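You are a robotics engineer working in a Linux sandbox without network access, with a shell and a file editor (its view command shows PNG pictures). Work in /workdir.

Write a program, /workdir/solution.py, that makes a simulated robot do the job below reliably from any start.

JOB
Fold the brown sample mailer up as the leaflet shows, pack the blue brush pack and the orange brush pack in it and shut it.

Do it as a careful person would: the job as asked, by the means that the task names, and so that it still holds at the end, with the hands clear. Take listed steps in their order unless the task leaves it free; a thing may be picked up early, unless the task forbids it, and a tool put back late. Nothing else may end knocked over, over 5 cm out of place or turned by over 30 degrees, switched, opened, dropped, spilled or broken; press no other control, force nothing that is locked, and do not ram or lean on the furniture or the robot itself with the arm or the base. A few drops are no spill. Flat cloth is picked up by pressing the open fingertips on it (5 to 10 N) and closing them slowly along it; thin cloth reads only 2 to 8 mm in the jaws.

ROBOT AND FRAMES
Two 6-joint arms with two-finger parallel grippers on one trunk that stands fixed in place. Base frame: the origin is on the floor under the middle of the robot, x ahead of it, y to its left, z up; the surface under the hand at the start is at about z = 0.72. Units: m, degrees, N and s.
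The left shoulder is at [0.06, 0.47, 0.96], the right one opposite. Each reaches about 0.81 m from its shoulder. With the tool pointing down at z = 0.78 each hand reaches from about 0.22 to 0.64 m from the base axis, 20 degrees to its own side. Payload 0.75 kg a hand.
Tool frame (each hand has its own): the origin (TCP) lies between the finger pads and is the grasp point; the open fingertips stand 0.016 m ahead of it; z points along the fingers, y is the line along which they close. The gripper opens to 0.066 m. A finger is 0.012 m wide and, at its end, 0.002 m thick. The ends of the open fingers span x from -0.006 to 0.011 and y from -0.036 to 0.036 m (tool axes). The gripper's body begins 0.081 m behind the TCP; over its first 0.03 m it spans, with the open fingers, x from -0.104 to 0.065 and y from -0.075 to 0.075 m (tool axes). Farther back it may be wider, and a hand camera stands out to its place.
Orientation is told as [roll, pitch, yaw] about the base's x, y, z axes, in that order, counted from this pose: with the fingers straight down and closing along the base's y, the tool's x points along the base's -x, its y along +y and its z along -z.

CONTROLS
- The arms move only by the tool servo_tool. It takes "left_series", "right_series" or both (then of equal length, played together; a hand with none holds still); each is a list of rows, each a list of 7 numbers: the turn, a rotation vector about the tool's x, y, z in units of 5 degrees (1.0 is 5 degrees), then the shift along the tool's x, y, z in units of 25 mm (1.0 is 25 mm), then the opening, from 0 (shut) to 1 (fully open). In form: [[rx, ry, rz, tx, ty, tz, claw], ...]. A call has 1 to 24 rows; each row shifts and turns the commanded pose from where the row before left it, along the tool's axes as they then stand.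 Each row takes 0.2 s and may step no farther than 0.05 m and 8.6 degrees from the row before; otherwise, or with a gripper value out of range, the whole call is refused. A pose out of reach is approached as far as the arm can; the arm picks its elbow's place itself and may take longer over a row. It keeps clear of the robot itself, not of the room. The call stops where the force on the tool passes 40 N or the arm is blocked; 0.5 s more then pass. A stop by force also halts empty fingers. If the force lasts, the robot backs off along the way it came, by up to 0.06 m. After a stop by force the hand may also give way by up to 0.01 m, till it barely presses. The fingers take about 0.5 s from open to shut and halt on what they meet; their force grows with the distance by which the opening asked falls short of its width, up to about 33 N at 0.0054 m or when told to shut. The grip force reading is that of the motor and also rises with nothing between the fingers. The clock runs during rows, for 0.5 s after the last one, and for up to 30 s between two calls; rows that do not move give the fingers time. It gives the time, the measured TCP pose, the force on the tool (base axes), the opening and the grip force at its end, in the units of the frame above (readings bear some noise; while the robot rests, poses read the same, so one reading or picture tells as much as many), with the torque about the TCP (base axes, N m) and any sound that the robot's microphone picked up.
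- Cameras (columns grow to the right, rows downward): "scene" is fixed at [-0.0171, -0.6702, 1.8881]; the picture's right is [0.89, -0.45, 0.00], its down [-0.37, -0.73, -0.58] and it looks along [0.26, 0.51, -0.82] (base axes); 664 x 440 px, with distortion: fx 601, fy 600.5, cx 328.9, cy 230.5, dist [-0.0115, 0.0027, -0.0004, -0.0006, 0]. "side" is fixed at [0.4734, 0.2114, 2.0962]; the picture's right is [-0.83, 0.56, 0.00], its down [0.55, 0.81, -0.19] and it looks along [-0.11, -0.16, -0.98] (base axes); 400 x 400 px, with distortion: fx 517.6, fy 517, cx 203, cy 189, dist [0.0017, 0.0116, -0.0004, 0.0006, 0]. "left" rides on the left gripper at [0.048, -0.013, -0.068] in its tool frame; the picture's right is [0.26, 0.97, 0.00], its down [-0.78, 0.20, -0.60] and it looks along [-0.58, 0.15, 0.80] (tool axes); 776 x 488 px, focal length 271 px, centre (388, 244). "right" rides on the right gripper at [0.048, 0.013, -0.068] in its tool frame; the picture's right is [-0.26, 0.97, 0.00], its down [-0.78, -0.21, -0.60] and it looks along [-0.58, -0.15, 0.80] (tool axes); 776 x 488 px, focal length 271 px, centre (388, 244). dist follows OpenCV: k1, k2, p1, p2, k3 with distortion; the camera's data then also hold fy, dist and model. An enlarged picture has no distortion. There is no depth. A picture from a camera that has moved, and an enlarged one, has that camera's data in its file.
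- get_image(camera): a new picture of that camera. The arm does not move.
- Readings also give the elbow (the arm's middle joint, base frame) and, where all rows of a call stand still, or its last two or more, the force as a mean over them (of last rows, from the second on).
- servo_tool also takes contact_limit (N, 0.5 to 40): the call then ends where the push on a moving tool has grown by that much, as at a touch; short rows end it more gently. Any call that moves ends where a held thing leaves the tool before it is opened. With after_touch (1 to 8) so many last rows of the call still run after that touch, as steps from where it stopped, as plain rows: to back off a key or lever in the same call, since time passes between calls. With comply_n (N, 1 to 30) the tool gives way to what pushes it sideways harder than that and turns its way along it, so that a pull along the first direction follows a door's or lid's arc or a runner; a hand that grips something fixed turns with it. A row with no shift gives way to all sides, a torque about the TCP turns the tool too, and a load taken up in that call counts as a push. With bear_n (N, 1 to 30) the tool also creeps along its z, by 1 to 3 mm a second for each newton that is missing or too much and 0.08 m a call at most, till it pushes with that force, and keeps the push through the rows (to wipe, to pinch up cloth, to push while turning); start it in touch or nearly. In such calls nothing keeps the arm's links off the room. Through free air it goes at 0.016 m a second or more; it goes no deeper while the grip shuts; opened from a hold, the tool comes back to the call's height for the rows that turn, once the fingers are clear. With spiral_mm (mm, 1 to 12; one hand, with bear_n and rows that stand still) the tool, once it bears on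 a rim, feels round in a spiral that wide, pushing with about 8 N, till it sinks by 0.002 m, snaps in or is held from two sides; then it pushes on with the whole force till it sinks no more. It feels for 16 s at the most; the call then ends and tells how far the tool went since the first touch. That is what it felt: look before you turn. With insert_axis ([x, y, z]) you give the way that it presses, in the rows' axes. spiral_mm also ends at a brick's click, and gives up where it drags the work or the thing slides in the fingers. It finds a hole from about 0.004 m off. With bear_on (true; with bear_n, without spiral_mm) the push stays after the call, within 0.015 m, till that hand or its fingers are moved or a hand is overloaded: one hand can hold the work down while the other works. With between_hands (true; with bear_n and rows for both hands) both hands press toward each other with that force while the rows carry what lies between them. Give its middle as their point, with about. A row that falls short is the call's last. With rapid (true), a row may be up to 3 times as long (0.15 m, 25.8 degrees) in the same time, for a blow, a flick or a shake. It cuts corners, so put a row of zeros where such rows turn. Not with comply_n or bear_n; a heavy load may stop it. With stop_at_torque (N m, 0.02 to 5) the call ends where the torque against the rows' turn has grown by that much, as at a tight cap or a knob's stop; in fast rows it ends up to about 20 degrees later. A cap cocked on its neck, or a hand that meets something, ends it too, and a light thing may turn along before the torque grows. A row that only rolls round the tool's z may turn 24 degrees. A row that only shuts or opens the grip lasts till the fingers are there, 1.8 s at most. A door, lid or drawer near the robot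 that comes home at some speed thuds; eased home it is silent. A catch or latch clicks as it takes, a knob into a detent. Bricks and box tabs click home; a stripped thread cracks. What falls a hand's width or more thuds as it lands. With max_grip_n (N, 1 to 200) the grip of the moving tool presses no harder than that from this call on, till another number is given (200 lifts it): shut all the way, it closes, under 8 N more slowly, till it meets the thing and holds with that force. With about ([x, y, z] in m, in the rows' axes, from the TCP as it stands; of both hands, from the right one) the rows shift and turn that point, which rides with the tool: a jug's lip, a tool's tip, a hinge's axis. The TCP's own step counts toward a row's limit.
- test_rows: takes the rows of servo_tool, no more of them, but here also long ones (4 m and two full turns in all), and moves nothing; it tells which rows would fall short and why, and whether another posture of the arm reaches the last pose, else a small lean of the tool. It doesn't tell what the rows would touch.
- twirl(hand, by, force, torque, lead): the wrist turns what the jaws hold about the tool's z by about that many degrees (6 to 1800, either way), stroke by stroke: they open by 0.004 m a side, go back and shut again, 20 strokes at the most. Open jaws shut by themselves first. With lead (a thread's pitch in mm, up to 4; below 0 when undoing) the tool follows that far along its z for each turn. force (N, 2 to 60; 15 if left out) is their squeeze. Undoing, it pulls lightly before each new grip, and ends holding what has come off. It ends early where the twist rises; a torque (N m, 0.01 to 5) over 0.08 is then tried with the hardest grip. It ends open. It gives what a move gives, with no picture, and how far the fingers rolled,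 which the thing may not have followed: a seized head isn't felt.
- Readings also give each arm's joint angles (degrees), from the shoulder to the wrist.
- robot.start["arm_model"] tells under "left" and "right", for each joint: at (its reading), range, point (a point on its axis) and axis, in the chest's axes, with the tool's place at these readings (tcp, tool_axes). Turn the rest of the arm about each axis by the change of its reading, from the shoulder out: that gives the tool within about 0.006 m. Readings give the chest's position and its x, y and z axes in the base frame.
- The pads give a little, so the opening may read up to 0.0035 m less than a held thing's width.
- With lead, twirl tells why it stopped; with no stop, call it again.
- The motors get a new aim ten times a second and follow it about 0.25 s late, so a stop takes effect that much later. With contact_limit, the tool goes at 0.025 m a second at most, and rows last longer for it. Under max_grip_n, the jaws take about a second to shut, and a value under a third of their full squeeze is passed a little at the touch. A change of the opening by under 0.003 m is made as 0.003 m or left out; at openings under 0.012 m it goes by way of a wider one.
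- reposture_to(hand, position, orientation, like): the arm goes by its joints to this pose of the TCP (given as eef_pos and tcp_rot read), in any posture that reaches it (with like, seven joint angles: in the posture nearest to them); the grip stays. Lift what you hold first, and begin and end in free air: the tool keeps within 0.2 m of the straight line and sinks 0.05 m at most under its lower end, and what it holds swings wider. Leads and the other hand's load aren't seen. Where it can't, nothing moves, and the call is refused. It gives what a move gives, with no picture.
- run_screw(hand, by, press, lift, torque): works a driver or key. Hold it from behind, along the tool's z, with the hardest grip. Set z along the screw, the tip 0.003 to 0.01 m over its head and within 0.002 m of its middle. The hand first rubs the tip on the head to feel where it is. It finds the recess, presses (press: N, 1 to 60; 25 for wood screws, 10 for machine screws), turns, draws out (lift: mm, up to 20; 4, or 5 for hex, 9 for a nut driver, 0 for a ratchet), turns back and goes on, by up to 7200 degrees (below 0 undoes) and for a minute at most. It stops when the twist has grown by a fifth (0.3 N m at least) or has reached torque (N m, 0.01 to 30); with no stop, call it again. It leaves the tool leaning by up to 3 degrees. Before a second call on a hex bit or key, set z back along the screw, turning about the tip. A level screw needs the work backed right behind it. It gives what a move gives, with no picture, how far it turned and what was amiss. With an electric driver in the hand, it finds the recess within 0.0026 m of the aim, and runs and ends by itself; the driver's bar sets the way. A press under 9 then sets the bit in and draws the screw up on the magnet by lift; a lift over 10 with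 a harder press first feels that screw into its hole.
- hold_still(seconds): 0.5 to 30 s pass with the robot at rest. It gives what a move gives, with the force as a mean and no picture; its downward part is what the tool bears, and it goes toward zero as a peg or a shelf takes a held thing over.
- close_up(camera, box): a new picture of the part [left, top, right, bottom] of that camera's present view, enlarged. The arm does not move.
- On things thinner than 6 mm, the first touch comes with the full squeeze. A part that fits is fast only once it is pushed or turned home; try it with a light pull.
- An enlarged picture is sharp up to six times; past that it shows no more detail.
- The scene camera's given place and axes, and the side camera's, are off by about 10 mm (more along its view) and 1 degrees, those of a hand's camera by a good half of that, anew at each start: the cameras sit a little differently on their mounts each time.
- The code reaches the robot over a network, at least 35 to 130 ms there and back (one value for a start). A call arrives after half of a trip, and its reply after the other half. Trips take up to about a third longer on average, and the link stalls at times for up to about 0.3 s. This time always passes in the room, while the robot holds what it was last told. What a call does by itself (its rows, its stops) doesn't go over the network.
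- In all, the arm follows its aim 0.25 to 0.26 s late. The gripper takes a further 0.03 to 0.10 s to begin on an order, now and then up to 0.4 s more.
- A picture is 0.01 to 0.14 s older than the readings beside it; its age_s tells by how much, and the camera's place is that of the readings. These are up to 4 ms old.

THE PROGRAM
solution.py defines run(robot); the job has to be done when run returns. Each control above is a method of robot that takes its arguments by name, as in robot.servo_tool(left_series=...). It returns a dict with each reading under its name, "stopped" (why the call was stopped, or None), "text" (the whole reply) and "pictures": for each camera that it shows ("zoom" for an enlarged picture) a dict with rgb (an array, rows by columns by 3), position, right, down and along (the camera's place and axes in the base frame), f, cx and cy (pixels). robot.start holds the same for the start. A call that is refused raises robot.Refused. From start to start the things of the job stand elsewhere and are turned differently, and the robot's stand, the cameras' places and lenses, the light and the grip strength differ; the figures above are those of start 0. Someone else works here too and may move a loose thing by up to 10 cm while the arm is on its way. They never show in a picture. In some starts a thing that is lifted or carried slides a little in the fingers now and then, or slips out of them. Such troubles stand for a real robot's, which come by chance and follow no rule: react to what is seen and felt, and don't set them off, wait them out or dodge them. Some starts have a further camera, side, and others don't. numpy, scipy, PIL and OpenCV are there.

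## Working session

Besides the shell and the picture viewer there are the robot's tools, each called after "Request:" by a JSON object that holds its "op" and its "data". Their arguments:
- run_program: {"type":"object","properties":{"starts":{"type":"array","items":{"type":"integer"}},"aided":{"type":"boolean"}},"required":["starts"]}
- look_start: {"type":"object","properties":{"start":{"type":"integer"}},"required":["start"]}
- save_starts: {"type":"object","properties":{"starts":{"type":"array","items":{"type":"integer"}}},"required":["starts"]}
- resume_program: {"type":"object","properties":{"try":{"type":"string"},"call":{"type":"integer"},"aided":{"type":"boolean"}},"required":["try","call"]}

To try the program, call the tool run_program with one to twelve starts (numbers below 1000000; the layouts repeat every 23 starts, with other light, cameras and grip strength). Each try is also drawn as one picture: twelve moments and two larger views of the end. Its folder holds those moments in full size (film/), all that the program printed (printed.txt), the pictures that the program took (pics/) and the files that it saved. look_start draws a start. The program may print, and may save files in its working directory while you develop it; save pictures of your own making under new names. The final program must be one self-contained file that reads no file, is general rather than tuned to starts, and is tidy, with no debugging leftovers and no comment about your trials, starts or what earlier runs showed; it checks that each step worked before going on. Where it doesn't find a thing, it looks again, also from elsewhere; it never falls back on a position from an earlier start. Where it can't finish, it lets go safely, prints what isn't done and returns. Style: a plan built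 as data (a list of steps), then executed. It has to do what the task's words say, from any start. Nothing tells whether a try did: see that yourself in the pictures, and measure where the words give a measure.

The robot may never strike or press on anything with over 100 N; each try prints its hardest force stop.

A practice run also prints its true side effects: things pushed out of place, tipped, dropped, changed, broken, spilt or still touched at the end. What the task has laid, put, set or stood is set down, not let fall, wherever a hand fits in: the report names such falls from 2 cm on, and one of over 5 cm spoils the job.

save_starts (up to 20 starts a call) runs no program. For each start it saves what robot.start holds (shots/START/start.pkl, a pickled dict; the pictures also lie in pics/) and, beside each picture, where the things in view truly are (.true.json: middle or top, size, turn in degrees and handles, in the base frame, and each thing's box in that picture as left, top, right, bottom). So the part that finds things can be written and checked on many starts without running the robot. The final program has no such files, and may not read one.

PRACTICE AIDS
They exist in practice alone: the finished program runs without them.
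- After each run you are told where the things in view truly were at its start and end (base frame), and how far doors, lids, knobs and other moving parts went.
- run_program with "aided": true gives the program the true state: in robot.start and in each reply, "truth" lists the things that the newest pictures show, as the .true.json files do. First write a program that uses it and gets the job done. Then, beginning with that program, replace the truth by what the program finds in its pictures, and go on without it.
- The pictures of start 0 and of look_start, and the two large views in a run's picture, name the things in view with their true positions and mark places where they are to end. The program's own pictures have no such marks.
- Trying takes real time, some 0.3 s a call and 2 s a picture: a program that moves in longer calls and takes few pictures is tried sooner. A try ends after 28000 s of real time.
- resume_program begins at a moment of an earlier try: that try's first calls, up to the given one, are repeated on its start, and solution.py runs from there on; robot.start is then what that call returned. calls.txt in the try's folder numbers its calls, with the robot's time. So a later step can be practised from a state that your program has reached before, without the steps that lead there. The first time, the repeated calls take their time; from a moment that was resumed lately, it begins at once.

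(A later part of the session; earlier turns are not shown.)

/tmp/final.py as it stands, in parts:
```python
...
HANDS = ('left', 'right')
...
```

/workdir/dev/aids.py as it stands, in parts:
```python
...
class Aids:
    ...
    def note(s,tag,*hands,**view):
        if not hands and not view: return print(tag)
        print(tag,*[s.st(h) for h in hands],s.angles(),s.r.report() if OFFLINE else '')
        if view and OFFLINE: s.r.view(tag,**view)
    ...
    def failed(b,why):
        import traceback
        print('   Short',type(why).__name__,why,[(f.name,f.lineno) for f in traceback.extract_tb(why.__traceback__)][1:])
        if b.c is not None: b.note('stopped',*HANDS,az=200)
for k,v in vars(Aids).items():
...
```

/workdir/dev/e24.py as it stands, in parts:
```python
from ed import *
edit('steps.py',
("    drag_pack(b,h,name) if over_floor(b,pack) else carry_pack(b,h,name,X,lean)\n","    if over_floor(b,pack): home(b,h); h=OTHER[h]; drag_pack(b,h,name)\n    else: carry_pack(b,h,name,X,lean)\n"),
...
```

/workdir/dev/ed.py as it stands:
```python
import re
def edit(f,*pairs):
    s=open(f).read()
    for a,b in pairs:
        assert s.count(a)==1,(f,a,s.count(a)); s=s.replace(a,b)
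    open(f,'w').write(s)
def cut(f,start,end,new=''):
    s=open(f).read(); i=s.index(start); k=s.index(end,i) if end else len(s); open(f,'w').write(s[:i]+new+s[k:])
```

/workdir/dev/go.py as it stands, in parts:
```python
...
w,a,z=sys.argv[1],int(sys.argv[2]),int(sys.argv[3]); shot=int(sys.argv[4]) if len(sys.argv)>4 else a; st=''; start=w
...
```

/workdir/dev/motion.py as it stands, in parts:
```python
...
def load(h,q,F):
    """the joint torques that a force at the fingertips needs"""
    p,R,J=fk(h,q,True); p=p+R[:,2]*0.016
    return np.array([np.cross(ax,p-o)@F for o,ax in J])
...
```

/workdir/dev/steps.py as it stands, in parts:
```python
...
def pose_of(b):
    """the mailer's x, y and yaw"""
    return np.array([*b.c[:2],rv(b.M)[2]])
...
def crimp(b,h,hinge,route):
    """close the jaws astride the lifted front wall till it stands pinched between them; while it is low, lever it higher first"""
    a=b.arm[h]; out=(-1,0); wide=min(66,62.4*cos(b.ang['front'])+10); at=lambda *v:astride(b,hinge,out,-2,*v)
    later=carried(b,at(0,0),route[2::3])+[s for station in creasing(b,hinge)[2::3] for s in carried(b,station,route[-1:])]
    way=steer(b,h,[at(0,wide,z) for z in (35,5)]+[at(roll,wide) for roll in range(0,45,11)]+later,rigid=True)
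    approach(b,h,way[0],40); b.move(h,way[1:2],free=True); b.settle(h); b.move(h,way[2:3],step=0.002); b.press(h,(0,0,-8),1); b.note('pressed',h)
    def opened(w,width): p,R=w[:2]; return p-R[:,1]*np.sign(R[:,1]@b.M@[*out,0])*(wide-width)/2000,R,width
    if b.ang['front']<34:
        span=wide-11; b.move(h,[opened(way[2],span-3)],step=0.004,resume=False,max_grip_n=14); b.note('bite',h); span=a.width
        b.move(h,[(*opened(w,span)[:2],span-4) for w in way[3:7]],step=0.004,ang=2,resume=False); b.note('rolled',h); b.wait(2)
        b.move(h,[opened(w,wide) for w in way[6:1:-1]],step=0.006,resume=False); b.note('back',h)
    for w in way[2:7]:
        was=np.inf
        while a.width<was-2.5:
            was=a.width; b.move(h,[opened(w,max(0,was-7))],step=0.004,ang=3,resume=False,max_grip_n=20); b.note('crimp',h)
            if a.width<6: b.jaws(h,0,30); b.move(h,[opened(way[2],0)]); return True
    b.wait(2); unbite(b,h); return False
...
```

View /tmp/sheet.png

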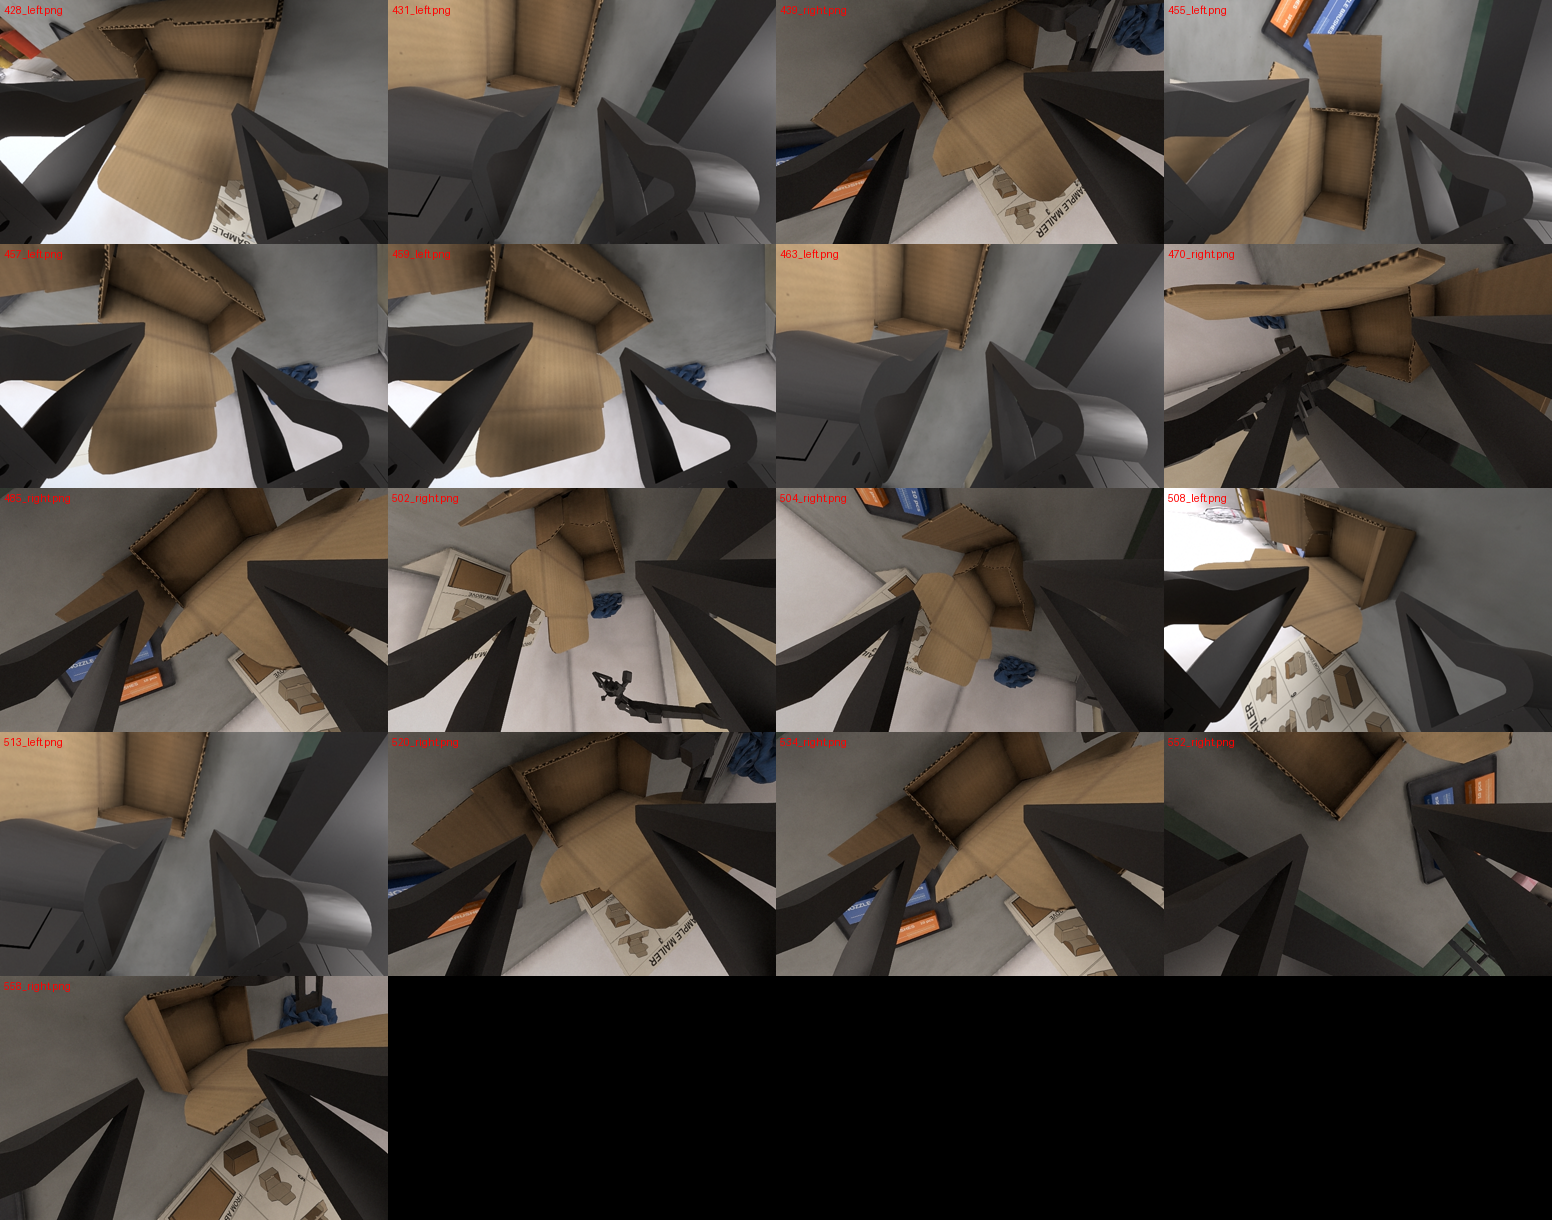

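```bash
cd /workdir/dev; cat go.py rem.py | cut -c1-240; sed -n 46,87p look.py | cut -c1-300; python3 - <<'E'
from ed import *
edit('aids.py',("""        if b.c is not None: b.note('stopped',*HANDS,az=200)""","""        if b.c is not None: b.note('stopped',*HANDS,az=200); print('   pose',(pose_of(b)*[1,1,57.3]).round(3),*[(h,a.q.round(),a.qc.round()) for h,a in b.arm.items()])"""))
edit('steps.py',("max(0,was-7))],step=0.004,ang=3","max(0,was-7))],step=0.003,ang=3"))
E
```

```text
"""go.py start|rundir from to [shot-from] [extra files]: build solution.py for a remote test"""
import sys,base64,pickle,glob
w,a,z=sys.argv[1],int(sys.argv[2]),int(sys.argv[3]); shot=int(sys.argv[4]) if len(sys.argv)>4 else a; st=''; start=w
if a:
    d=glob.glob(f'/workdir/runs/{w}*')[0]; f=glob.glob(f'{d}/**/st{a}.pkl',recursive=True)[0]; raw=open(f,'rb').read(); st=base64.b64encode(raw).decode(); start=d.split('start')[-1]; print('resume',d,'call',pickle.loads(raw)[0])
src=''.join(open(f'/workdir/dev/{f}.py').read()+'\n' for f in ['lib0','kin','model','motion','plan','see','look','fit','track','packs','steps','aids']+sys.argv[5:]+['rem'])
open('/workdir/solution.py','w').write(src+f'STATE={st!r}; FROM={a}; TO={z}; SHOT={shot}; START={int("".join(c for c in start if c.isdigit()))}\n')
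class Counted:
    def __init__(s,r,n): s.__dict__.update(r=r,n=n)
    def __getattr__(s,k):
        v=getattr(s.r,k)
        if k in('start','Refused'): return v
        def f(**kw): s.n+=1; return v(**kw)
        return f
def run(robot):
    import base64,traceback,sys,time
    real=sys.stdout; sys.stdout=open('log.txt','w',buffering=1)
    try: run2(robot)
    finally: sys.stdout=real
def run2(robot):
    import base64,traceback,time
    t0=time.time()
    r=Counted(robot,0); b=Rig(r)
    if STATE:
        n,d,arms=pickle.loads(base64.b64decode(STATE)); r.n=n; b.__dict__.update(d); b.packs={n:Pack(*p) for n,p in b.packs.items()}
        for h in HANDS: b.arm[h].__dict__.update(arms[h])
        b.take(robot.start)
    try:
        for i in range(FROM,min(TO,len(PLAN))):
            st=PLAN[i]; b.tag=i; print('==',i,st.what,b.last['clock'],r.n,'real %.0f'%(time.time()-t0)); assert attempt(b,st),'gave up'
            pickle.dump((r.n,{k:{n:tuple(p) for n,p in v.items()} if k=='packs' else v for k,v in b.__dict__.items() if k not in('r','arm','last','load')},{h:b.arm[h].__dict__ for h in HANDS}),open('st%d.pkl'%(i+1),'wb'))
        if TO>=len(PLAN): home(b,*HANDS)
    except Exception as e:
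        print(type(e).__name__,e,[(f.name,f.lineno) for f in traceback.extract_tb(e.__traceback__)][1:])
        if b.c is not None: b.note('fail',*HANDS)
    print('end',b.last['clock'],r.n,'real %.0f'%(time.time()-t0))
def gaps(b,h,Q,width):
    """how far (mm) an arm at these joint angles keeps from everything around it"""
    P=arm_points(b,h,Q,width); x,y,z=np.moveaxis(P,-1,0); g=b.arm[OTHER[h]]; other=cKDTree(arm_points(b,g.h,g.qg[None],g.claw)[0])
    leaflet=np.maximum.reduce([b.leaflet[0]+0.25*(z-TABLE)-x,abs(y-b.leaflet[1])-0.28,z-1.08]); tray=np.maximum(np.hypot(x-b.tray[0],y-b.tray[1])-0.13,z-TABLE-0.022)
    room=np.minimum.reduce([np.maximum(x-0.16,z-0.835),leaflet,tray,np.maximum(0.53-y,z-0.83)]).min(1)*1000; apart=other.query(P[:,::3],distance_upper_bound=0.1)[0].min(1)*1000-25
    gap,through=clearance((P-b.c)@b.M*1000,b.ang,nearest=0)
    return np.minimum.reduce([room,apart,gap-through])
def travel(b,h,q,width=None,want=22):
    """go by the joints, round whatever is in the way"""
    a=b.arm[h]; width=a.claw if width is None else width; q0=a.qg
    def raised(q):
        p,R=fk(h,q+a.cal[:6]); Q,spare=room_near(b,h,p+[(0,0,0.07),(-0.03,0,0.15),(0,0.1*SIDE[h],0.1)],np.array([R]*3),q)
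        return [[]]+[[v] for v in Q[:3][spare[:3]>0]]+[[np.r_[q[0],min(q[1],-5),95,q[3:]]]]
    ways=[np.array([q0,*u,*v,q]) for u in raised(q0) for v in raised(q)]+[np.array([q0,np.r_[HOME[h],q0[3:]],np.r_[HOME[h],q[3:]],q])]
    length=lambda w:np.abs(np.diff(w,axis=0)*[2,2,2,1,1,1]).max(1).sum(); best=(-np.inf,None); ends=gaps(b,h,np.array([q0,q]),max(width,a.claw))
    for way in sorted(ways,key=length):
        Q=np.vstack([np.linspace(u,v,int(np.abs((v-u)*[3,3,3,1,1,0.7]).max()/7)+2) for u,v in zip(way,way[1:])]); tips=fkv(h,Q)[0]
        need=np.minimum(want,np.min([e-2+150*np.linalg.norm(tips-t,axis=1) for e,t in zip(ends,tips[[0,-1]])],axis=0)); spare=(gaps(b,h,Q,max(width,a.claw))-need).min()
        if spare>best[0]: best=spare,way
        if spare>=0: break
    b.log(best[0]<-5 or len(best[1])>2,'   travel',h,len(best[1]),'%.0f'%best[0],ends.round())
    for v in best[1][1:]: b.swing(h,v)
    if abs(width-a.claw)>1: b.jaws(h,width)
def viewpoints(b,h,targets,distances,count=500):
    """joint angles from which the hand's camera sees a target above its fingers"""
    rng=np.random.default_rng(0); R=ATTITUDES[rng.integers(len(ATTITUDES),size=8*count)]; a=b.arm[h]
    p=np.array(targets)[rng.integers(len(targets),size=len(R))]-R@unit([-0.22,0,1])*rng.choice(distances,len(R))[:,None]-R@MOUNT[h][0]
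    q,spare=room_near(b,h,p,R,a.qg); q=q[:len(p)][(spare[:len(p)]>8)&(abs(q[:len(p),4])>15)][:count]
    if not len(q): raise Short('the %s camera finds no viewpoint'%h)
    return q
def gather(b,h,count):
    """take pictures of the flat blank in postures that differ as much as they can, and calibrate the arm from them"""
    a=b.arm[h]; Q=viewpoints(b,h,[b.c+b.M@(x,y*SIDE[h],0) for x,y in ((0,0.03),(0.04,0.1),(-0.03,0.1))],(0.17,0.21,0.26,0.32)); Q=Q[gaps(b,h,Q,66)>(30 if a.shots else 50)]
    p,R=fkv(h,Q)[:2]; apart=lambda q:np.linalg.norm((Q-q)*[3,3,3,1,1.5,0.8],axis=1); tried=[shot[0] for shot in a.shots]; want=len(tried)+count
    for _ in range(count+4):
        worth=np.min([apart(q) for q in tried],axis=0)-0.25*apart(a.qg) if a.shots else 600*p[:,2]-300*R[:,2,2]-0.5*apart(a.qg)+sum(np.minimum(apart(q),60) for q in tried)
        tried.append(Q[worth.argmax()])
        try: travel(b,h,tried[-1],66,30)
        except Short: continue
        add_shot(b,h,snap(b,h))
        if len(a.shots)==want: return
    raise Short('the %s camera does not find the flat mailer'%h)
```

```bash
cd /workdir/dev; python3 go.py 0 0 16
```

```text
(no output)
```

Request:
{"op": "run_program", "data": {"starts": [122,137,118], "aided": true}}

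```text
start 122: the program ran to its end; ended at 975 s after 413 calls; force stops 0; side effects: mailer front is still touched; picture: runs/061_start122/film.png
truly, at the start (base frame, m): brown sample mailer middle [0.344, 0.21, 0.721], turned -101.0 degrees; blue brush pack middle [0.402, -0.204, 0.733], turned 62.0 degrees; brown sample mailer inside top [0.348, 0.209, 0.723], turned -101.0 degrees; orange brush pack middle [0.473, -0.242, 0.733], turned 62.0 degrees; brown sample mailer right inner wall middle [0.308, 0.019, 0.721], turned to -0.0 degrees (shut 90.0, open 0.0); brown sample mailer right outer wall middle [0.321, 0.087, 0.721], turned to -0.0 degrees (shut 90.0, open 0.0); brown sample mailer right front ear middle [0.243, 0.114, 0.721], turned to -0.0 degrees (shut 90.0, open 0.0); brown sample mailer right wall top middle [0.314, 0.053, 0.721], turned to -0.0 degrees (shut 90.0, open 0.0); brown sample mailer right back ear middle [0.403, 0.084, 0.721], turned to 0.0 degrees (shut 90.0, open 0.0); brown sample mailer front wall middle [0.263, 0.225, 0.721], turned to 0.0 degrees (shut 90.0, open 0.0); brown sample mailer back wall middle [0.426, 0.194, 0.721], turned to -0.0 degrees (shut 90.0, open 0.0); brown sample mailer right lid wing middle [0.486, 0.076, 0.721], turned to 0.0 degrees (shut 90.0, open 0.0); brown sample mailer lid middle [0.506, 0.179, 0.721], turned to -0.0 degrees (shut 90.0, open 0.0); black sample tray middle [0.437, -0.223, 0.724], turned -28.0 degrees; brown sample mailer left outer wall middle [0.367, 0.333, 0.721], turned to -0.0 degrees (shut 90.0, open 0.0); brown sample mailer left front ear middle [0.285, 0.336, 0.721], turned to -0.0 degrees (shut 90.0, open 0.0)
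truly, at the end (base frame, m): brown sample mailer middle [0.343, 0.046, 0.722], turned -88.0 degrees; blue brush pack middle [0.402, -0.204, 0.733], turned 62.0 degrees; brown sample mailer inside top [0.347, 0.046, 0.724], turned -88.0 degrees; orange brush pack middle [0.473, -0.242, 0.733], turned 62.0 degrees; brown sample mailer left front ear middle [0.31, 0.135, 0.752], turned to 89.5 degrees (shut 90.0, open 0.0); brown sample mailer left wall top middle [0.338, 0.136, 0.786], turned to 80.3 degrees (shut 90.0, open 0.0); brown sample mailer left inner wall middle [0.339, 0.132, 0.756], turned to 98.9 degrees (shut 90.0, open 0.0); brown sample mailer front wall middle [0.29, 0.044, 0.753], turned to 89.0 degrees (shut 90.0, open 0.0); brown sample mailer left outer wall middle [0.339, 0.139, 0.754], turned to 89.6 degrees (shut 90.0, open 0.0); brown sample mailer left back ear middle [0.368, 0.137, 0.753], turned to 89.5 degrees (shut 90.0, open 0.0); brown sample mailer back wall middle [0.394, 0.048, 0.755], turned to 89.3 degrees (shut 90.0, open 0.0); brown sample mailer left lid wing middle [0.389, 0.153, 0.836], turned to -0.3 degrees (shut 90.0, open 0.0); brown sample mailer right wall top middle [0.345, -0.044, 0.786], turned to 83.2 degrees (shut 90.0, open 0.0); brown sample mailer lid middle [0.393, 0.048, 0.836], turned to 0.9 degrees (shut 90.0, open 0.0); brown sample mailer right lid wing middle [0.397, -0.057, 0.836], turned to 0.3 degrees (shut 90.0, open 0.0); brown sample mailer tuck flap middle [0.391, 0.048, 0.914], turned to -0.5 degrees (shut 90.0, open 0.0)
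truly, parts that move: brown sample mailer right inner wall turns from 90 (shut) to 0 (open) degrees: -0 at the start, -0 to 109.7 on the way, 96.1 at the end; brown sample mailer right outer wall turns from 90 (shut) to 0 (open) degrees: -0 at the start, -1.7 to 90.4 on the way, 89.6 at the end; brown sample mailer right front ear turns from 90 (shut) to 0 (open) degrees: -0 at the start, -0 to 150.3 on the way, 89.4 at the end; brown sample mailer right wall top turns from 90 (shut) to 0 (open) degrees: -0 at the start, -0.4 to 99 on the way, 83.2 at the end; brown sample mailer right back ear turns from 90 (shut) to 0 (open) degrees: 0 at the start, -22.6 to 159.7 on the way, 89.4 at the end; brown sample mailer front wall turns from 90 (shut) to 0 (open) degrees: 0 at the start, 0 to 125.4 on the way, 89 at the end; brown sample mailer back wall turns from 90 (shut) to 0 (open) degrees: -0 at the start, -0.1 to 146.1 on the way, 89.3 at the end; brown sample mailer right lid wing turns from 90 (shut) to 0 (open) degrees: 0 at the start, 0 to 0.5 on the way, 0.3 at the end

start 137: the program ran to its end; ended at 962 s after 417 calls; force stops 0; side effects: mailer front is still touched; picture: runs/061_start137/film.png
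truly, at the start (base frame, m): brown sample mailer middle [0.376, 0.265, 0.721], turned -95.0 degrees; blue brush pack middle [0.438, -0.039, 0.733], turned -12.0 degrees; brown sample mailer inside top [0.38, 0.265, 0.723], turned -95.0 degrees; orange brush pack middle [0.422, -0.117, 0.733], turned -12.0 degrees; brown sample mailer right inner wall middle [0.36, 0.072, 0.721], turned to -0.0 degrees (shut 90.0, open 0.0); brown sample mailer right wall top middle [0.362, 0.106, 0.721], turned to -0.0 degrees (shut 90.0, open 0.0); black sample tray middle [0.43, -0.078, 0.724], turned -102.0 degrees; brown sample mailer left outer wall middle [0.386, 0.39, 0.721], turned to -0.0 degrees (shut 90.0, open 0.0); brown sample mailer right outer wall middle [0.365, 0.141, 0.721], turned to -0.0 degrees (shut 90.0, open 0.0); brown sample mailer right front ear middle [0.285, 0.16, 0.721], turned to -0.0 degrees (shut 90.0, open 0.0); brown sample mailer left wall top middle [0.389, 0.425, 0.721], turned to -0.0 degrees (shut 90.0, open 0.0); brown sample mailer left front ear middle [0.304, 0.384, 0.721], turned to -0.0 degrees (shut 90.0, open 0.0); brown sample mailer left back ear middle [0.466, 0.371, 0.721], turned to 0.0 degrees (shut 90.0, open 0.0); brown sample mailer left inner wall middle [0.392, 0.459, 0.721], turned to -0.0 degrees (shut 90.0, open 0.0); brown sample mailer front wall middle [0.293, 0.272, 0.721], turned to 0.0 degrees (shut 90.0, open 0.0); brown sample mailer back wall middle [0.459, 0.259, 0.721], turned to -0.0 degrees (shut 90.0, open 0.0)
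truly, at the end (base frame, m): brown sample mailer middle [0.337, 0.126, 0.722], turned -86.0 degrees; blue brush pack middle [0.438, -0.042, 0.733], turned -11.0 degrees; brown sample mailer inside top [0.341, 0.126, 0.723], turned -86.0 degrees; orange brush pack middle [0.423, -0.12, 0.733], turned -11.0 degrees; brown sample mailer left front ear middle [0.301, 0.213, 0.752], turned to 89.4 degrees (shut 90.0, open 0.0); brown sample mailer left wall top middle [0.33, 0.215, 0.785], turned to 81.2 degrees (shut 90.0, open 0.0); brown sample mailer left inner wall middle [0.33, 0.212, 0.755], turned to 98.1 degrees (shut 90.0, open 0.0); brown sample mailer left outer wall middle [0.33, 0.219, 0.753], turned to 89.6 degrees (shut 90.0, open 0.0); brown sample mailer front wall middle [0.285, 0.122, 0.753], turned to 89.0 degrees (shut 90.0, open 0.0); brown sample mailer left back ear middle [0.359, 0.218, 0.752], turned to 89.5 degrees (shut 90.0, open 0.0); brown sample mailer right wall top middle [0.344, 0.036, 0.785], turned to 81.5 degrees (shut 90.0, open 0.0); brown sample mailer right lid wing middle [0.397, 0.025, 0.834], turned to 0.2 degrees (shut 90.0, open 0.0); brown sample mailer right front ear middle [0.315, 0.033, 0.752], turned to 89.4 degrees (shut 90.0, open 0.0); brown sample mailer back wall middle [0.389, 0.13, 0.753], turned to 89.4 degrees (shut 90.0, open 0.0); brown sample mailer left lid wing middle [0.38, 0.234, 0.834], turned to 0.9 degrees (shut 90.0, open 0.0); brown sample mailer right inner wall middle [0.344, 0.039, 0.755], turned to 97.8 degrees (shut 90.0, open 0.0)
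truly, parts that move: brown sample mailer right inner wall turns from 90 (shut) to 0 (open) degrees: -0 at the start, -0.1 to 110.7 on the way, 97.8 at the end; brown sample mailer right wall top turns from 90 (shut) to 0 (open) degrees: -0 at the start, -0.4 to 98.9 on the way, 81.5 at the end; brown sample mailer left outer wall turns from 90 (shut) to 0 (open) degrees: -0 at the start, -2.1 to 90.7 on the way, 89.6 at the end; brown sample mailer right outer wall turns from 90 (shut) to 0 (open) degrees: -0 at the start, -2 to 90.5 on the way, 89.6 at the end; brown sample mailer right front ear turns from 90 (shut) to 0 (open) degrees: -0 at the start, -0 to 153.1 on the way, 89.4 at the end; brown sample mailer left wall top turns from 90 (shut) to 0 (open) degrees: -0 at the start, -0.1 to 97.7 on the way, 81.2 at the end; brown sample mailer left front ear turns from 90 (shut) to 0 (open) degrees: -0 at the start, -0 to 158.3 on the way, 89.4 at the end; brown sample mailer left back ear turns from 90 (shut) to 0 (open) degrees: 0 at the start, -23.6 to 167.8 on the way, 89.5 at the end

start 118: the program ran to its end; ended at 1353 s after 593 calls; force stops 0; side effects: mailer front is still touched; picture: runs/061_start118/film.png
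truly, at the start (base frame, m): brown sample mailer middle [0.325, 0.267, 0.721], turned -90.0 degrees; blue brush pack middle [0.422, -0.158, 0.733], turned -120.0 degrees; brown sample mailer inside top [0.329, 0.267, 0.723], turned -90.0 degrees; orange brush pack middle [0.352, -0.118, 0.733], turned -120.0 degrees; black sample tray middle [0.387, -0.138, 0.724], turned 150.0 degrees; brown sample mailer right inner wall middle [0.326, 0.073, 0.721], turned to -0.0 degrees (shut 90.0, open 0.0); brown sample mailer right wall top middle [0.326, 0.107, 0.721], turned to -0.0 degrees (shut 90.0, open 0.0); brown sample mailer right outer wall middle [0.325, 0.142, 0.721], turned to -0.0 degrees (shut 90.0, open 0.0); brown sample mailer right back ear middle [0.407, 0.154, 0.721], turned to 0.0 degrees (shut 90.0, open 0.0); brown sample mailer right front ear middle [0.244, 0.153, 0.721], turned to -0.0 degrees (shut 90.0, open 0.0); brown sample mailer back wall middle [0.408, 0.267, 0.721], turned to -0.0 degrees (shut 90.0, open 0.0); brown sample mailer front wall middle [0.242, 0.266, 0.721], turned to 0.0 degrees (shut 90.0, open 0.0); brown sample mailer right lid wing middle [0.49, 0.162, 0.721], turned to 0.0 degrees (shut 90.0, open 0.0); brown sample mailer left back ear middle [0.405, 0.38, 0.721], turned to 0.0 degrees (shut 90.0, open 0.0); brown sample mailer left outer wall middle [0.324, 0.392, 0.721], turned to -0.0 degrees (shut 90.0, open 0.0); brown sample mailer lid middle [0.489, 0.268, 0.721], turned to -0.0 degrees (shut 90.0, open 0.0)
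truly, at the end (base frame, m): brown sample mailer middle [0.342, 0.083, 0.722], turned -85.0 degrees; blue brush pack middle [0.398, -0.18, 0.733], turned -101.0 degrees; brown sample mailer inside top [0.346, 0.083, 0.724], turned -85.0 degrees; orange brush pack middle [0.321, -0.164, 0.733], turned -101.0 degrees; brown sample mailer left front ear middle [0.305, 0.17, 0.752], turned to 89.5 degrees (shut 90.0, open 0.0); brown sample mailer left wall top middle [0.334, 0.172, 0.786], turned to 80.3 degrees (shut 90.0, open 0.0); brown sample mailer left inner wall middle [0.334, 0.169, 0.756], turned to 98.9 degrees (shut 90.0, open 0.0); brown sample mailer left outer wall middle [0.334, 0.176, 0.754], turned to 89.6 degrees (shut 90.0, open 0.0); brown sample mailer front wall middle [0.29, 0.078, 0.753], turned to 88.9 degrees (shut 90.0, open 0.0); brown sample mailer left back ear middle [0.363, 0.175, 0.753], turned to 89.5 degrees (shut 90.0, open 0.0); brown sample mailer right wall top middle [0.349, -0.007, 0.786], turned to 83.0 degrees (shut 90.0, open 0.0); brown sample mailer right front ear middle [0.32, -0.01, 0.752], turned to 89.4 degrees (shut 90.0, open 0.0); brown sample mailer right lid wing middle [0.406, -0.017, 0.836], turned to -10.2 degrees (shut 90.0, open 0.0); brown sample mailer left lid wing middle [0.384, 0.192, 0.836], turned to -0.3 degrees (shut 90.0, open 0.0); brown sample mailer back wall middle [0.394, 0.087, 0.755], turned to 89.2 degrees (shut 90.0, open 0.0); brown sample mailer right inner wall middle [0.349, -0.003, 0.755], turned to 96.3 degrees (shut 90.0, open 0.0)
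truly, parts that move: brown sample mailer right inner wall turns from 90 (shut) to 0 (open) degrees: -0 at the start, -0 to 109.9 on the way, 96.3 at the end; brown sample mailer right wall top turns from 90 (shut) to 0 (open) degrees: -0 at the start, -0.7 to 99.1 on the way, 83 at the end; brown sample mailer right outer wall turns from 90 (shut) to 0 (open) degrees: -0 at the start, -1.4 to 90.4 on the way, 89.6 at the end; brown sample mailer right back ear turns from 90 (shut) to 0 (open) degrees: 0 at the start, -17.4 to 159.9 on the way, 89.4 at the end; brown sample mailer right front ear turns from 90 (shut) to 0 (open) degrees: -0 at the start, -1.4 to 149.6 on the way, 89.4 at the end; brown sample mailer back wall turns from 90 (shut) to 0 (open) degrees: -0 at the start, -0 to 144.1 on the way, 89.2 at the end; brown sample mailer front wall turns from 90 (shut) to 0 (open) degrees: 0 at the start, 0 to 128.6 on the way, 88.9 at the end; brown sample mailer right lid wing turns from 90 (shut) to 0 (open) degrees: 0 at the start, -12.1 to 0.3 on the way, -10.2 at the end
```

```bash
cd /workdir; cp dev/final_060.py solution.py; for s in 122 137 118; do echo "== start $s"; grep -E "^(==|   Short|   pose|   place|  not yet|carried|end|  ! )" runs/061_start$s/log.txt | cut -c1-250; done
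```

```text
== start 122
== 0 find the mailer and the tray 0.0 0 real 0
== 1 fold the front wall up 71.3 44 real 158
   place [ 0.35  0.18 -3.  ] spare [10.]
   place [ 0.35  0.18 -3.  ] spare [10.]
carried to [ 0.35  0.18 -3.  ] l[-50  44   3] F[-2  2  3] w2  |m [2 1] -0 t1 
== 2 lift a back ear 189.5 96 real 473
== 3 raise the back wall 239.1 117 real 562
== 4 crease the back wall 282.4 134 real 679
  not yet
== 5 bring the mailer near 399.2 178 real 979
   place [ 0.35  0.12 -6.  ] spare [30. 19. 11. 19.]
   place [ 0.35  0.12 -6.  ] spare [30. 19. 11. 19.]
carried to [ 0.35  0.12 -6.  ] l[69 59 76] F[-2  1  5] w2 back=76 |m [1 0] -0 t0 
== 6 turn the right back ear in 448.2 199 real 1095
== 7 turn the left back ear in 483.3 211 real 1207
   place [ 0.35  0.12 -6.  ] spare [30. 19. 11. 19.]
== 8 turn the left front ear in 565.2 243 real 1424
== 9 shift the mailer for its right side 644.3 272 real 1646
   place [0.355 0.14  0.   ] spare [16. 20. 28. 28.]
carried to [0.355 0.14  0.   ] l[-52  58  47] F[-3  6  8] w2  |m [3 3] 1 t0 
== 10 turn the right front ear in 689.2 292 real 1780
== 11 raise the right outer wall 722.5 303 real 1857
== 12 draw the mailer near 750.4 314 real 1908
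   place [0.345 0.05  3.   ] spare [20. 15. 20.]
carried to [0.345 0.05  3.   ] l[-51  55  46] F[-1  4  4] w2  |m [5 0] -0 t0 
== 13 raise the left outer wall 765.4 319 real 1946
== 14 roll the left wall in 833.6 348 real 2125
  ! heard: click
== 15 roll the right wall in 903.3 379 real 2363
  ! heard: click
end 974.9 413 real 2578
== start 137
== 0 find the mailer and the tray 0.0 0 real 0
== 1 fold the front wall up 72.2 44 real 160
   place [ 0.35  0.27 -3.  ] spare [12.]
  ! stopped in row 24 (left hand): the held thing left the tool; the commanded pose is now the measured one
   place [ 0.35  0.27 -3.  ] spare [12.]
carried to [ 0.35  0.27 -3.  ] l[-46  40   4] F[3 0 0] w2 front=88 |m [ 6 -4] -0 t1 
== 2 lift a back ear 185.9 96 real 462
== 3 raise the back wall 237.0 119 real 553
== 4 crease the back wall 280.2 135 real 666
== 5 bring the mailer near 336.4 158 real 815
   place [  0.365   0.2   -24.002] spare [27.  9.  8. 17.]
   place [  0.365   0.2   -24.002] spare [27.  9.  8. 17.]
carried to [  0.365   0.2   -24.002] l[64 61 79] F[-4  0  4] w2 back=75 lid=4 |m [-7  2] 1 t0 
== 6 turn the right back ear in 392.9 180 real 950
== 7 turn the left back ear in 430.7 193 real 1052
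   Short Short the left arm is at a joint limit [('hold_by', 1069), ('let_go', 1064), ('leave', 844), ('move', 242), ('joints', 179)]
   pose [  0.358   0.205 -25.375] ('left', array([   5.,   63.,   78.,   76.,  101., -135.]), array([   6.,   61.,   78.,   76.,  101., -135.])) ('right', array([ 71.,  53.,  56., 149., -42.,  48.]), array([ 71.,  52.,  55., 149., -43.,  48.]))
   place [  0.365   0.2   -24.002] spare [27.  9.  8. 17.]
== 8 turn the left front ear in 545.0 238 real 1329
== 9 shift the mailer for its right side 620.8 266 real 1559
   place [0.325 0.26  0.   ] spare [14.  5. 12. 17.]
carried to [0.325 0.26  0.   ] l[-59  57  47] F[-2  6 12] w3 front=86 |m [-5  3] 2 t0 
== 10 turn the right front ear in 675.8 291 real 1722
== 11 raise the right outer wall 707.4 302 real 1816
== 12 draw the mailer near 737.8 314 real 1877
   place [0.335 0.13  6.   ] spare [10. 20.  8.]
carried to [0.335 0.13  6.   ] l[-53  57  47] F[-1  5  9] w2 lid=0 |m [-1  0] -0 t0 
== 13 raise the left outer wall 752.4 319 real 1905
== 14 roll the left wall in 819.1 348 real 2065
  ! heard: click
== 15 roll the right wall in 891.1 380 real 2319
  ! stopped in row 15 (right hand): the held thing left the tool; the commanded pose is now the measured one
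  ! heard: click
end 961.7 417 real 2539
== start 118
== 0 find the mailer and the tray 0.0 0 real 0
== 1 fold the front wall up 66.7 42 real 152
   place [0.345 0.23  6.   ] spare [6.]
   place [0.345 0.23  6.   ] spare [6.]
carried to [0.345 0.23  6.   ] l[-48 -39   3] F[-1  5  5] w2  |m [1 3] -0 t0 
== 2 lift a back ear 226.9 118 real 533
== 3 raise the back wall 280.6 142 real 647
== 4 crease the back wall 324.0 158 real 764
   Short Short the back wall is not in the jaws [('press_back', 998)]
   pose [0.355 0.23  6.108] ('left', array([  -5.,   51.,  100., -117.,  -82.,   71.]), array([  -5.,   49.,  100., -117.,  -82.,   71.])) ('right', array([ 45.,  62.,  57.,  42.,  56., -71.]), array([ 45.,  63.,  58.,  41.,  56., -71.]))
== 5 bring the mailer near 441.3 210 real 1022
   place [  0.355   0.16  -24.002] spare [32. 16.  7. 23.]
   place [  0.355   0.16  -24.002] spare [32. 16.  7. 23.]
carried to [  0.355   0.16  -24.002] l[67 62 77] F[-4  1  4] w2 back=78 |m [ 0 -1] 2 t0 
== 6 turn the right back ear in 495.1 231 real 1165
  ! right hand out of reach, approached as far as the arm can: row 23 (row 23: the arm would meet the robot's body; short by 0.002 m and 3.0 degrees)
   Short Short out of reach [('turn_ear', 1105), ('move', 252), ('send', 236)]
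   pose [  0.356   0.158 -23.042] ('left', array([  12.,   59.,   81., -110.,  -93.,   49.]), array([  13.,   60.,   81., -110.,  -93.,   49.])) ('right', array([  75.,   53.,   72.,  -52.,   46., -113.]), array([  73.,   53.,   69.,  -48.,   45., -1
  ! right hand out of reach, approached as far as the arm can: row 1 (row 1: the arm would meet the robot's body; short by 0.038 m and 3.0 degrees)
  ! right hand out of reach, approached as far as the arm can: row 1 (row 1: the arm would meet the robot's body; short by 0.005 m and 0.0 degrees)
   place [  0.355   0.16  -24.002] spare [32. 16.  7. 23.]
== 7 turn the left back ear in 615.4 277 real 1481
   place [  0.355   0.16  -24.002] spare [32. 16.  7. 23.]
== 8 turn the left front ear in 694.3 308 real 1704
   Short NoWay no way for the right hand [('hold_by', 1073), ('take_front', 1033), ('steer', 350)]
   pose [  0.347   0.162 -23.202] ('left', array([   5.,  -15.,  104., -104.,  -48.,   85.]), array([   5.,  -16.,  104., -104.,  -48.,   85.])) ('right', array([58., 46., 50., 16., 65., 72.]), array([58., 45., 50., 16., 65., 72.]))
   place [  0.355   0.16  -24.002] spare [32. 16.  7. 23.]
   place [  0.355   0.16  -24.002] spare [32. 16.  7. 23.]
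carried to [  0.355   0.16  -24.002] l[63 62 77] F[-5  0  4] w2 lid=4 |m [-9  0] 1 t0 
   Short NoWay no way for the right hand [('hold_by', 1073), ('take_front', 1033), ('steer', 350)]
   pose [  0.347   0.165 -24.247] ('left', array([   5.,  -15.,  105.,   65.,  104., -120.]), array([   5.,  -16.,  105.,   65.,  104., -120.])) ('right', array([62., 37., 87., 21., 17., 62.]), array([62., 37., 87., 21., 17., 62.]))
   place [  0.355   0.16  -24.002] spare [32. 16.  7. 23.]
   place [  0.355   0.16  -24.002] spare [32. 16.  7. 23.]
carried to [  0.355   0.16  -24.002] l[67 64 80] F[-4  0  5] w2 back=74 lid=6 |m [-9 -1] 1 t1 
   Short NoWay no way for the right hand [('hold_by', 1073), ('take_front', 1033), ('steer', 350)]
   pose [  0.349   0.164 -23.571] ('left', array([   5.,  -15.,  105.,   65.,  104., -120.]), array([   5.,  -16.,  105.,   65.,  104., -120.])) ('right', array([62., 37., 87., 22., 17., 61.]), array([62., 34., 87., 21., 17., 62.]))
   place [  0.355   0.16  -24.002] spare [32. 16.  7. 23.]
   place [  0.355   0.16  -24.002] spare [32. 16.  7. 23.]
carried to [  0.355   0.16  -24.002] l[66 62 81] F[-4  0  6] w2 back=74 lid=4 |m [-7  0] 1 t0 
== 9 shift the mailer for its right side 1028.3 453 real 2435
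   place [0.34 0.23 0.  ] spare [15.  9. 15. 20.]
carried to [0.34 0.23 0.  ] l[-57  52  46] F[-2  4  4] w2 front=87 |m [-2  4] 3 t0 
== 10 turn the right front ear in 1076.7 474 real 2573
== 11 raise the right outer wall 1110.7 486 real 2684
== 12 draw the mailer near 1139.9 497 real 2780
   place [0.34 0.09 6.  ] spare [10. 21. 15.]
carried to [0.34 0.09 6.  ] l[-52  52  46] F[-1  3  2] w2  |m [-2  1] -0 t0 
== 13 raise the left outer wall 1154.5 502 real 2828
== 14 roll the left wall in 1213.1 529 real 3008
  ! heard: click
== 15 roll the right wall in 1284.0 560 real 3228
  ! heard: click
end 1353.2 593 real 3422
```

View /workdir/runs/061_start118/film.png

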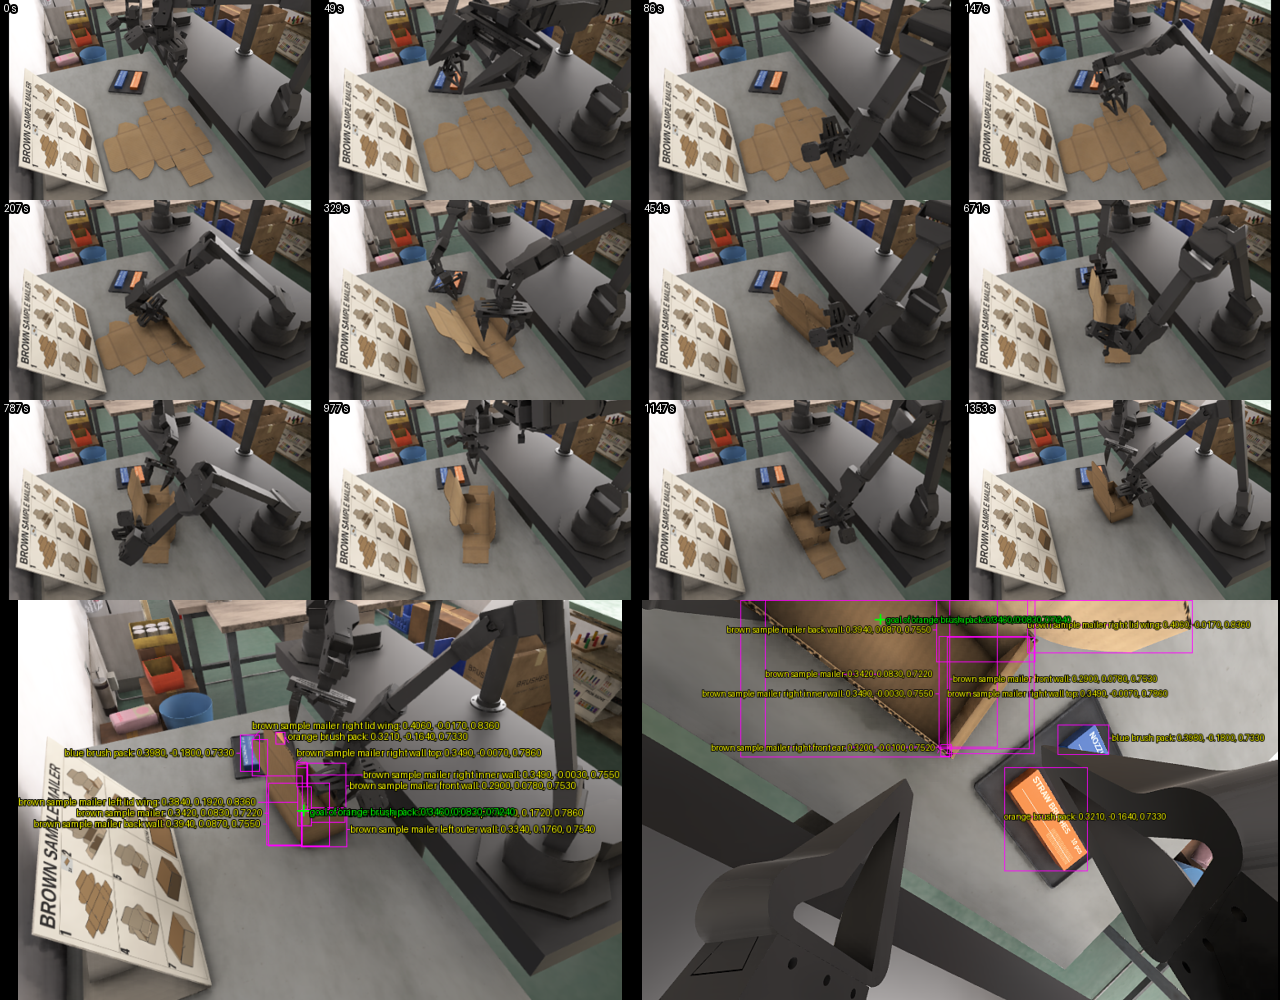

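```bash
cd /workdir; ls runs/061_start118 | head -30 | tr '\n' ' '; python3 - <<'E'
import glob,pickle,numpy as np
for s in (118,137):
    L=[]
    for f in glob.glob(f'runs/061_start{s}/*.pkl'):
        if '/st' in f.split('061_start')[1]: continue
        d=pickle.load(open(f,'rb')); T=d['T']; L.append((d['call'],d['tag'],[(k[:5],np.round(T[k]['centre'][:2],3).tolist(),T[k]['yaw']) for k in ('black sample tray','orange brush pack') if k in T]))
    was=None
    for c,t,v in sorted(L):
        if v!=was: print(s,c,t,v)
        was=v
E
awk '/^== 6 /{f=1} /^== 7 /{f=0} f' runs/061_start118/log.txt | cut -c1-260
```

```text
calls.txt film film.png k006.pkl k008.pkl k010.pkl k012.pkl k014.pkl k016.pkl k018.pkl k020.pkl k023.pkl k025.pkl k027.pkl k030.pkl k032.pkl k034.pkl k036.pkl k039.pkl k042.pkl k045.pkl k054.pkl k057.pkl k066.pkl k069.pkl k083.pkl k085.pkl k116.pkl k118.pkl k122.pkl 118 6 0 [('black', [0.387, -0.138], 150.0), ('orang', [0.352, -0.118], -120.0)]
118 231 5 [('black', [0.387, -0.138], 150.0), ('orang', [0.321, -0.164], -101.0)]
118 288 7 [('black', [0.359, -0.172], 169.0), ('orang', [0.321, -0.164], -101.0)]
118 593 15 [('black', [0.359, -0.173], 169.0), ('orang', [0.321, -0.164], -101.0)]
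137 6 0 [('black', [0.43, -0.078], -102.0), ('orang', [0.422, -0.117], -12.0)]
137 348 13 [('black', [0.43, -0.078], -102.0), ('orang', [0.422, -0.118], -11.0)]
137 362 14 [('black', [0.43, -0.078], -102.0), ('orang', [0.422, -0.119], -11.0)]
137 380 14 [('black', [0.43, -0.078], -102.0), ('orang', [0.423, -0.12], -11.0)]
137 417 15 [('black', [0.431, -0.081], -101.0), ('orang', [0.423, -0.12], -11.0)]
== 6 turn the right back ear in 495.1 231 real 1165
   steer 13 (48,-141,-57) (40,-144,-92) (40,-144,-92) (32,-135,-164) (24,-138,158) (16,-120,140)
   travel right 4 3 [34. 25.]
start r[  84 -158   46] F[ 0 -3  2] w0 back=78 lid=2 |m [-1  0] -0 t0 
  ! right hand out of reach, approached as far as the arm can: row 23 (row 23: the arm would meet the robot's body; short by 0.002 m and 3.0 degrees)
   Short Short out of reach [('turn_ear', 1105), ('move', 252), ('send', 236)]
stopped l[68 67 75] F[0 5 7] w2 r[ 17 -94  35] F[ 0 -5  2] w0 back=73 lid=6 bearR=83 |m [-8  6] -1 t0 
   pose [  0.356   0.158 -23.042] ('left', array([  12.,   59.,   81., -110.,  -93.,   49.]), array([  13.,   60.,   81., -110.,  -93.,   49.])) ('right', array([  75.,   53.,   72.,  -52.,   46., -113.]), array([  73.,   53.,   69.,  -48.,   45., -109.]))
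  stopped: out of reach
  ! right hand out of reach, approached as far as the arm can: row 1 (row 1: the arm would meet the robot's body; short by 0.038 m and 3.0 degrees)
  while backing off: out of reach
  ! right hand out of reach, approached as far as the arm can: row 1 (row 1: the arm would meet the robot's body; short by 0.005 m and 0.0 degrees)
  while backing off: out of reach
   look#248 v1 hit 0.98/160 moved [-6  2  1] err [1.3 2.5 0.2] wingL -1+0 bearR 51-0 wingR -12+0  
   look#250 v2 hit 0.95/396 moved [-5  2  1] err [1.9 2.7 0.4] wingL -1-2 bearR 51-0 wingR -12-0  
   look#252 v1 hit 1.00/116 err [2.  2.4 0.1] back 75-0  
   place [  0.355   0.16  -24.002] spare [32. 16.  7. 23.]
   steer 40 (81,88,-33) (81,87,-43)
   travel left 4 2 [41. 23.]
   look#257 v1 hit 0.99/146 err [1.8 0.2 0.5]  glance
lid gripped l[72 60 79] F[2 0 0] w2 back=75 lid=1 wingL=-1 topL=1 bearR=51 wingR=-12 outerR=2 |m [-2 -2] -0 t0 
   travel right 3 11 [249.  33.]
   look#266 v1 hit 0.98/122 err [ 1.   1.2 -0.1] back 79-0  
   steer 5 (32,-158,136) (32,-135,139) (32,-135,139) (40,-126,156) (32,-135,139) (16,-160,120)
   travel right 3 2 [33.  4.]
start r[  84 -158   47] F[ 0 -1  2] w0 back=79 wingR=-10 outerR=1 topR=1 |m [0 0] 0 t0 
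ear in r[ 39 -56  32] F[ 0 -5  1] w0 bearR=160 |m [-1  1] 0 t0 
ear done r[  16 -139  113] F[ 0 -1 -2] w0 bearR=93 |m [-1  1] 1 t0 
   look#277 v1 hit 0.98/126 err [ 0.8  0.5 -0.9] back 79-0 bearR 93+1  
```

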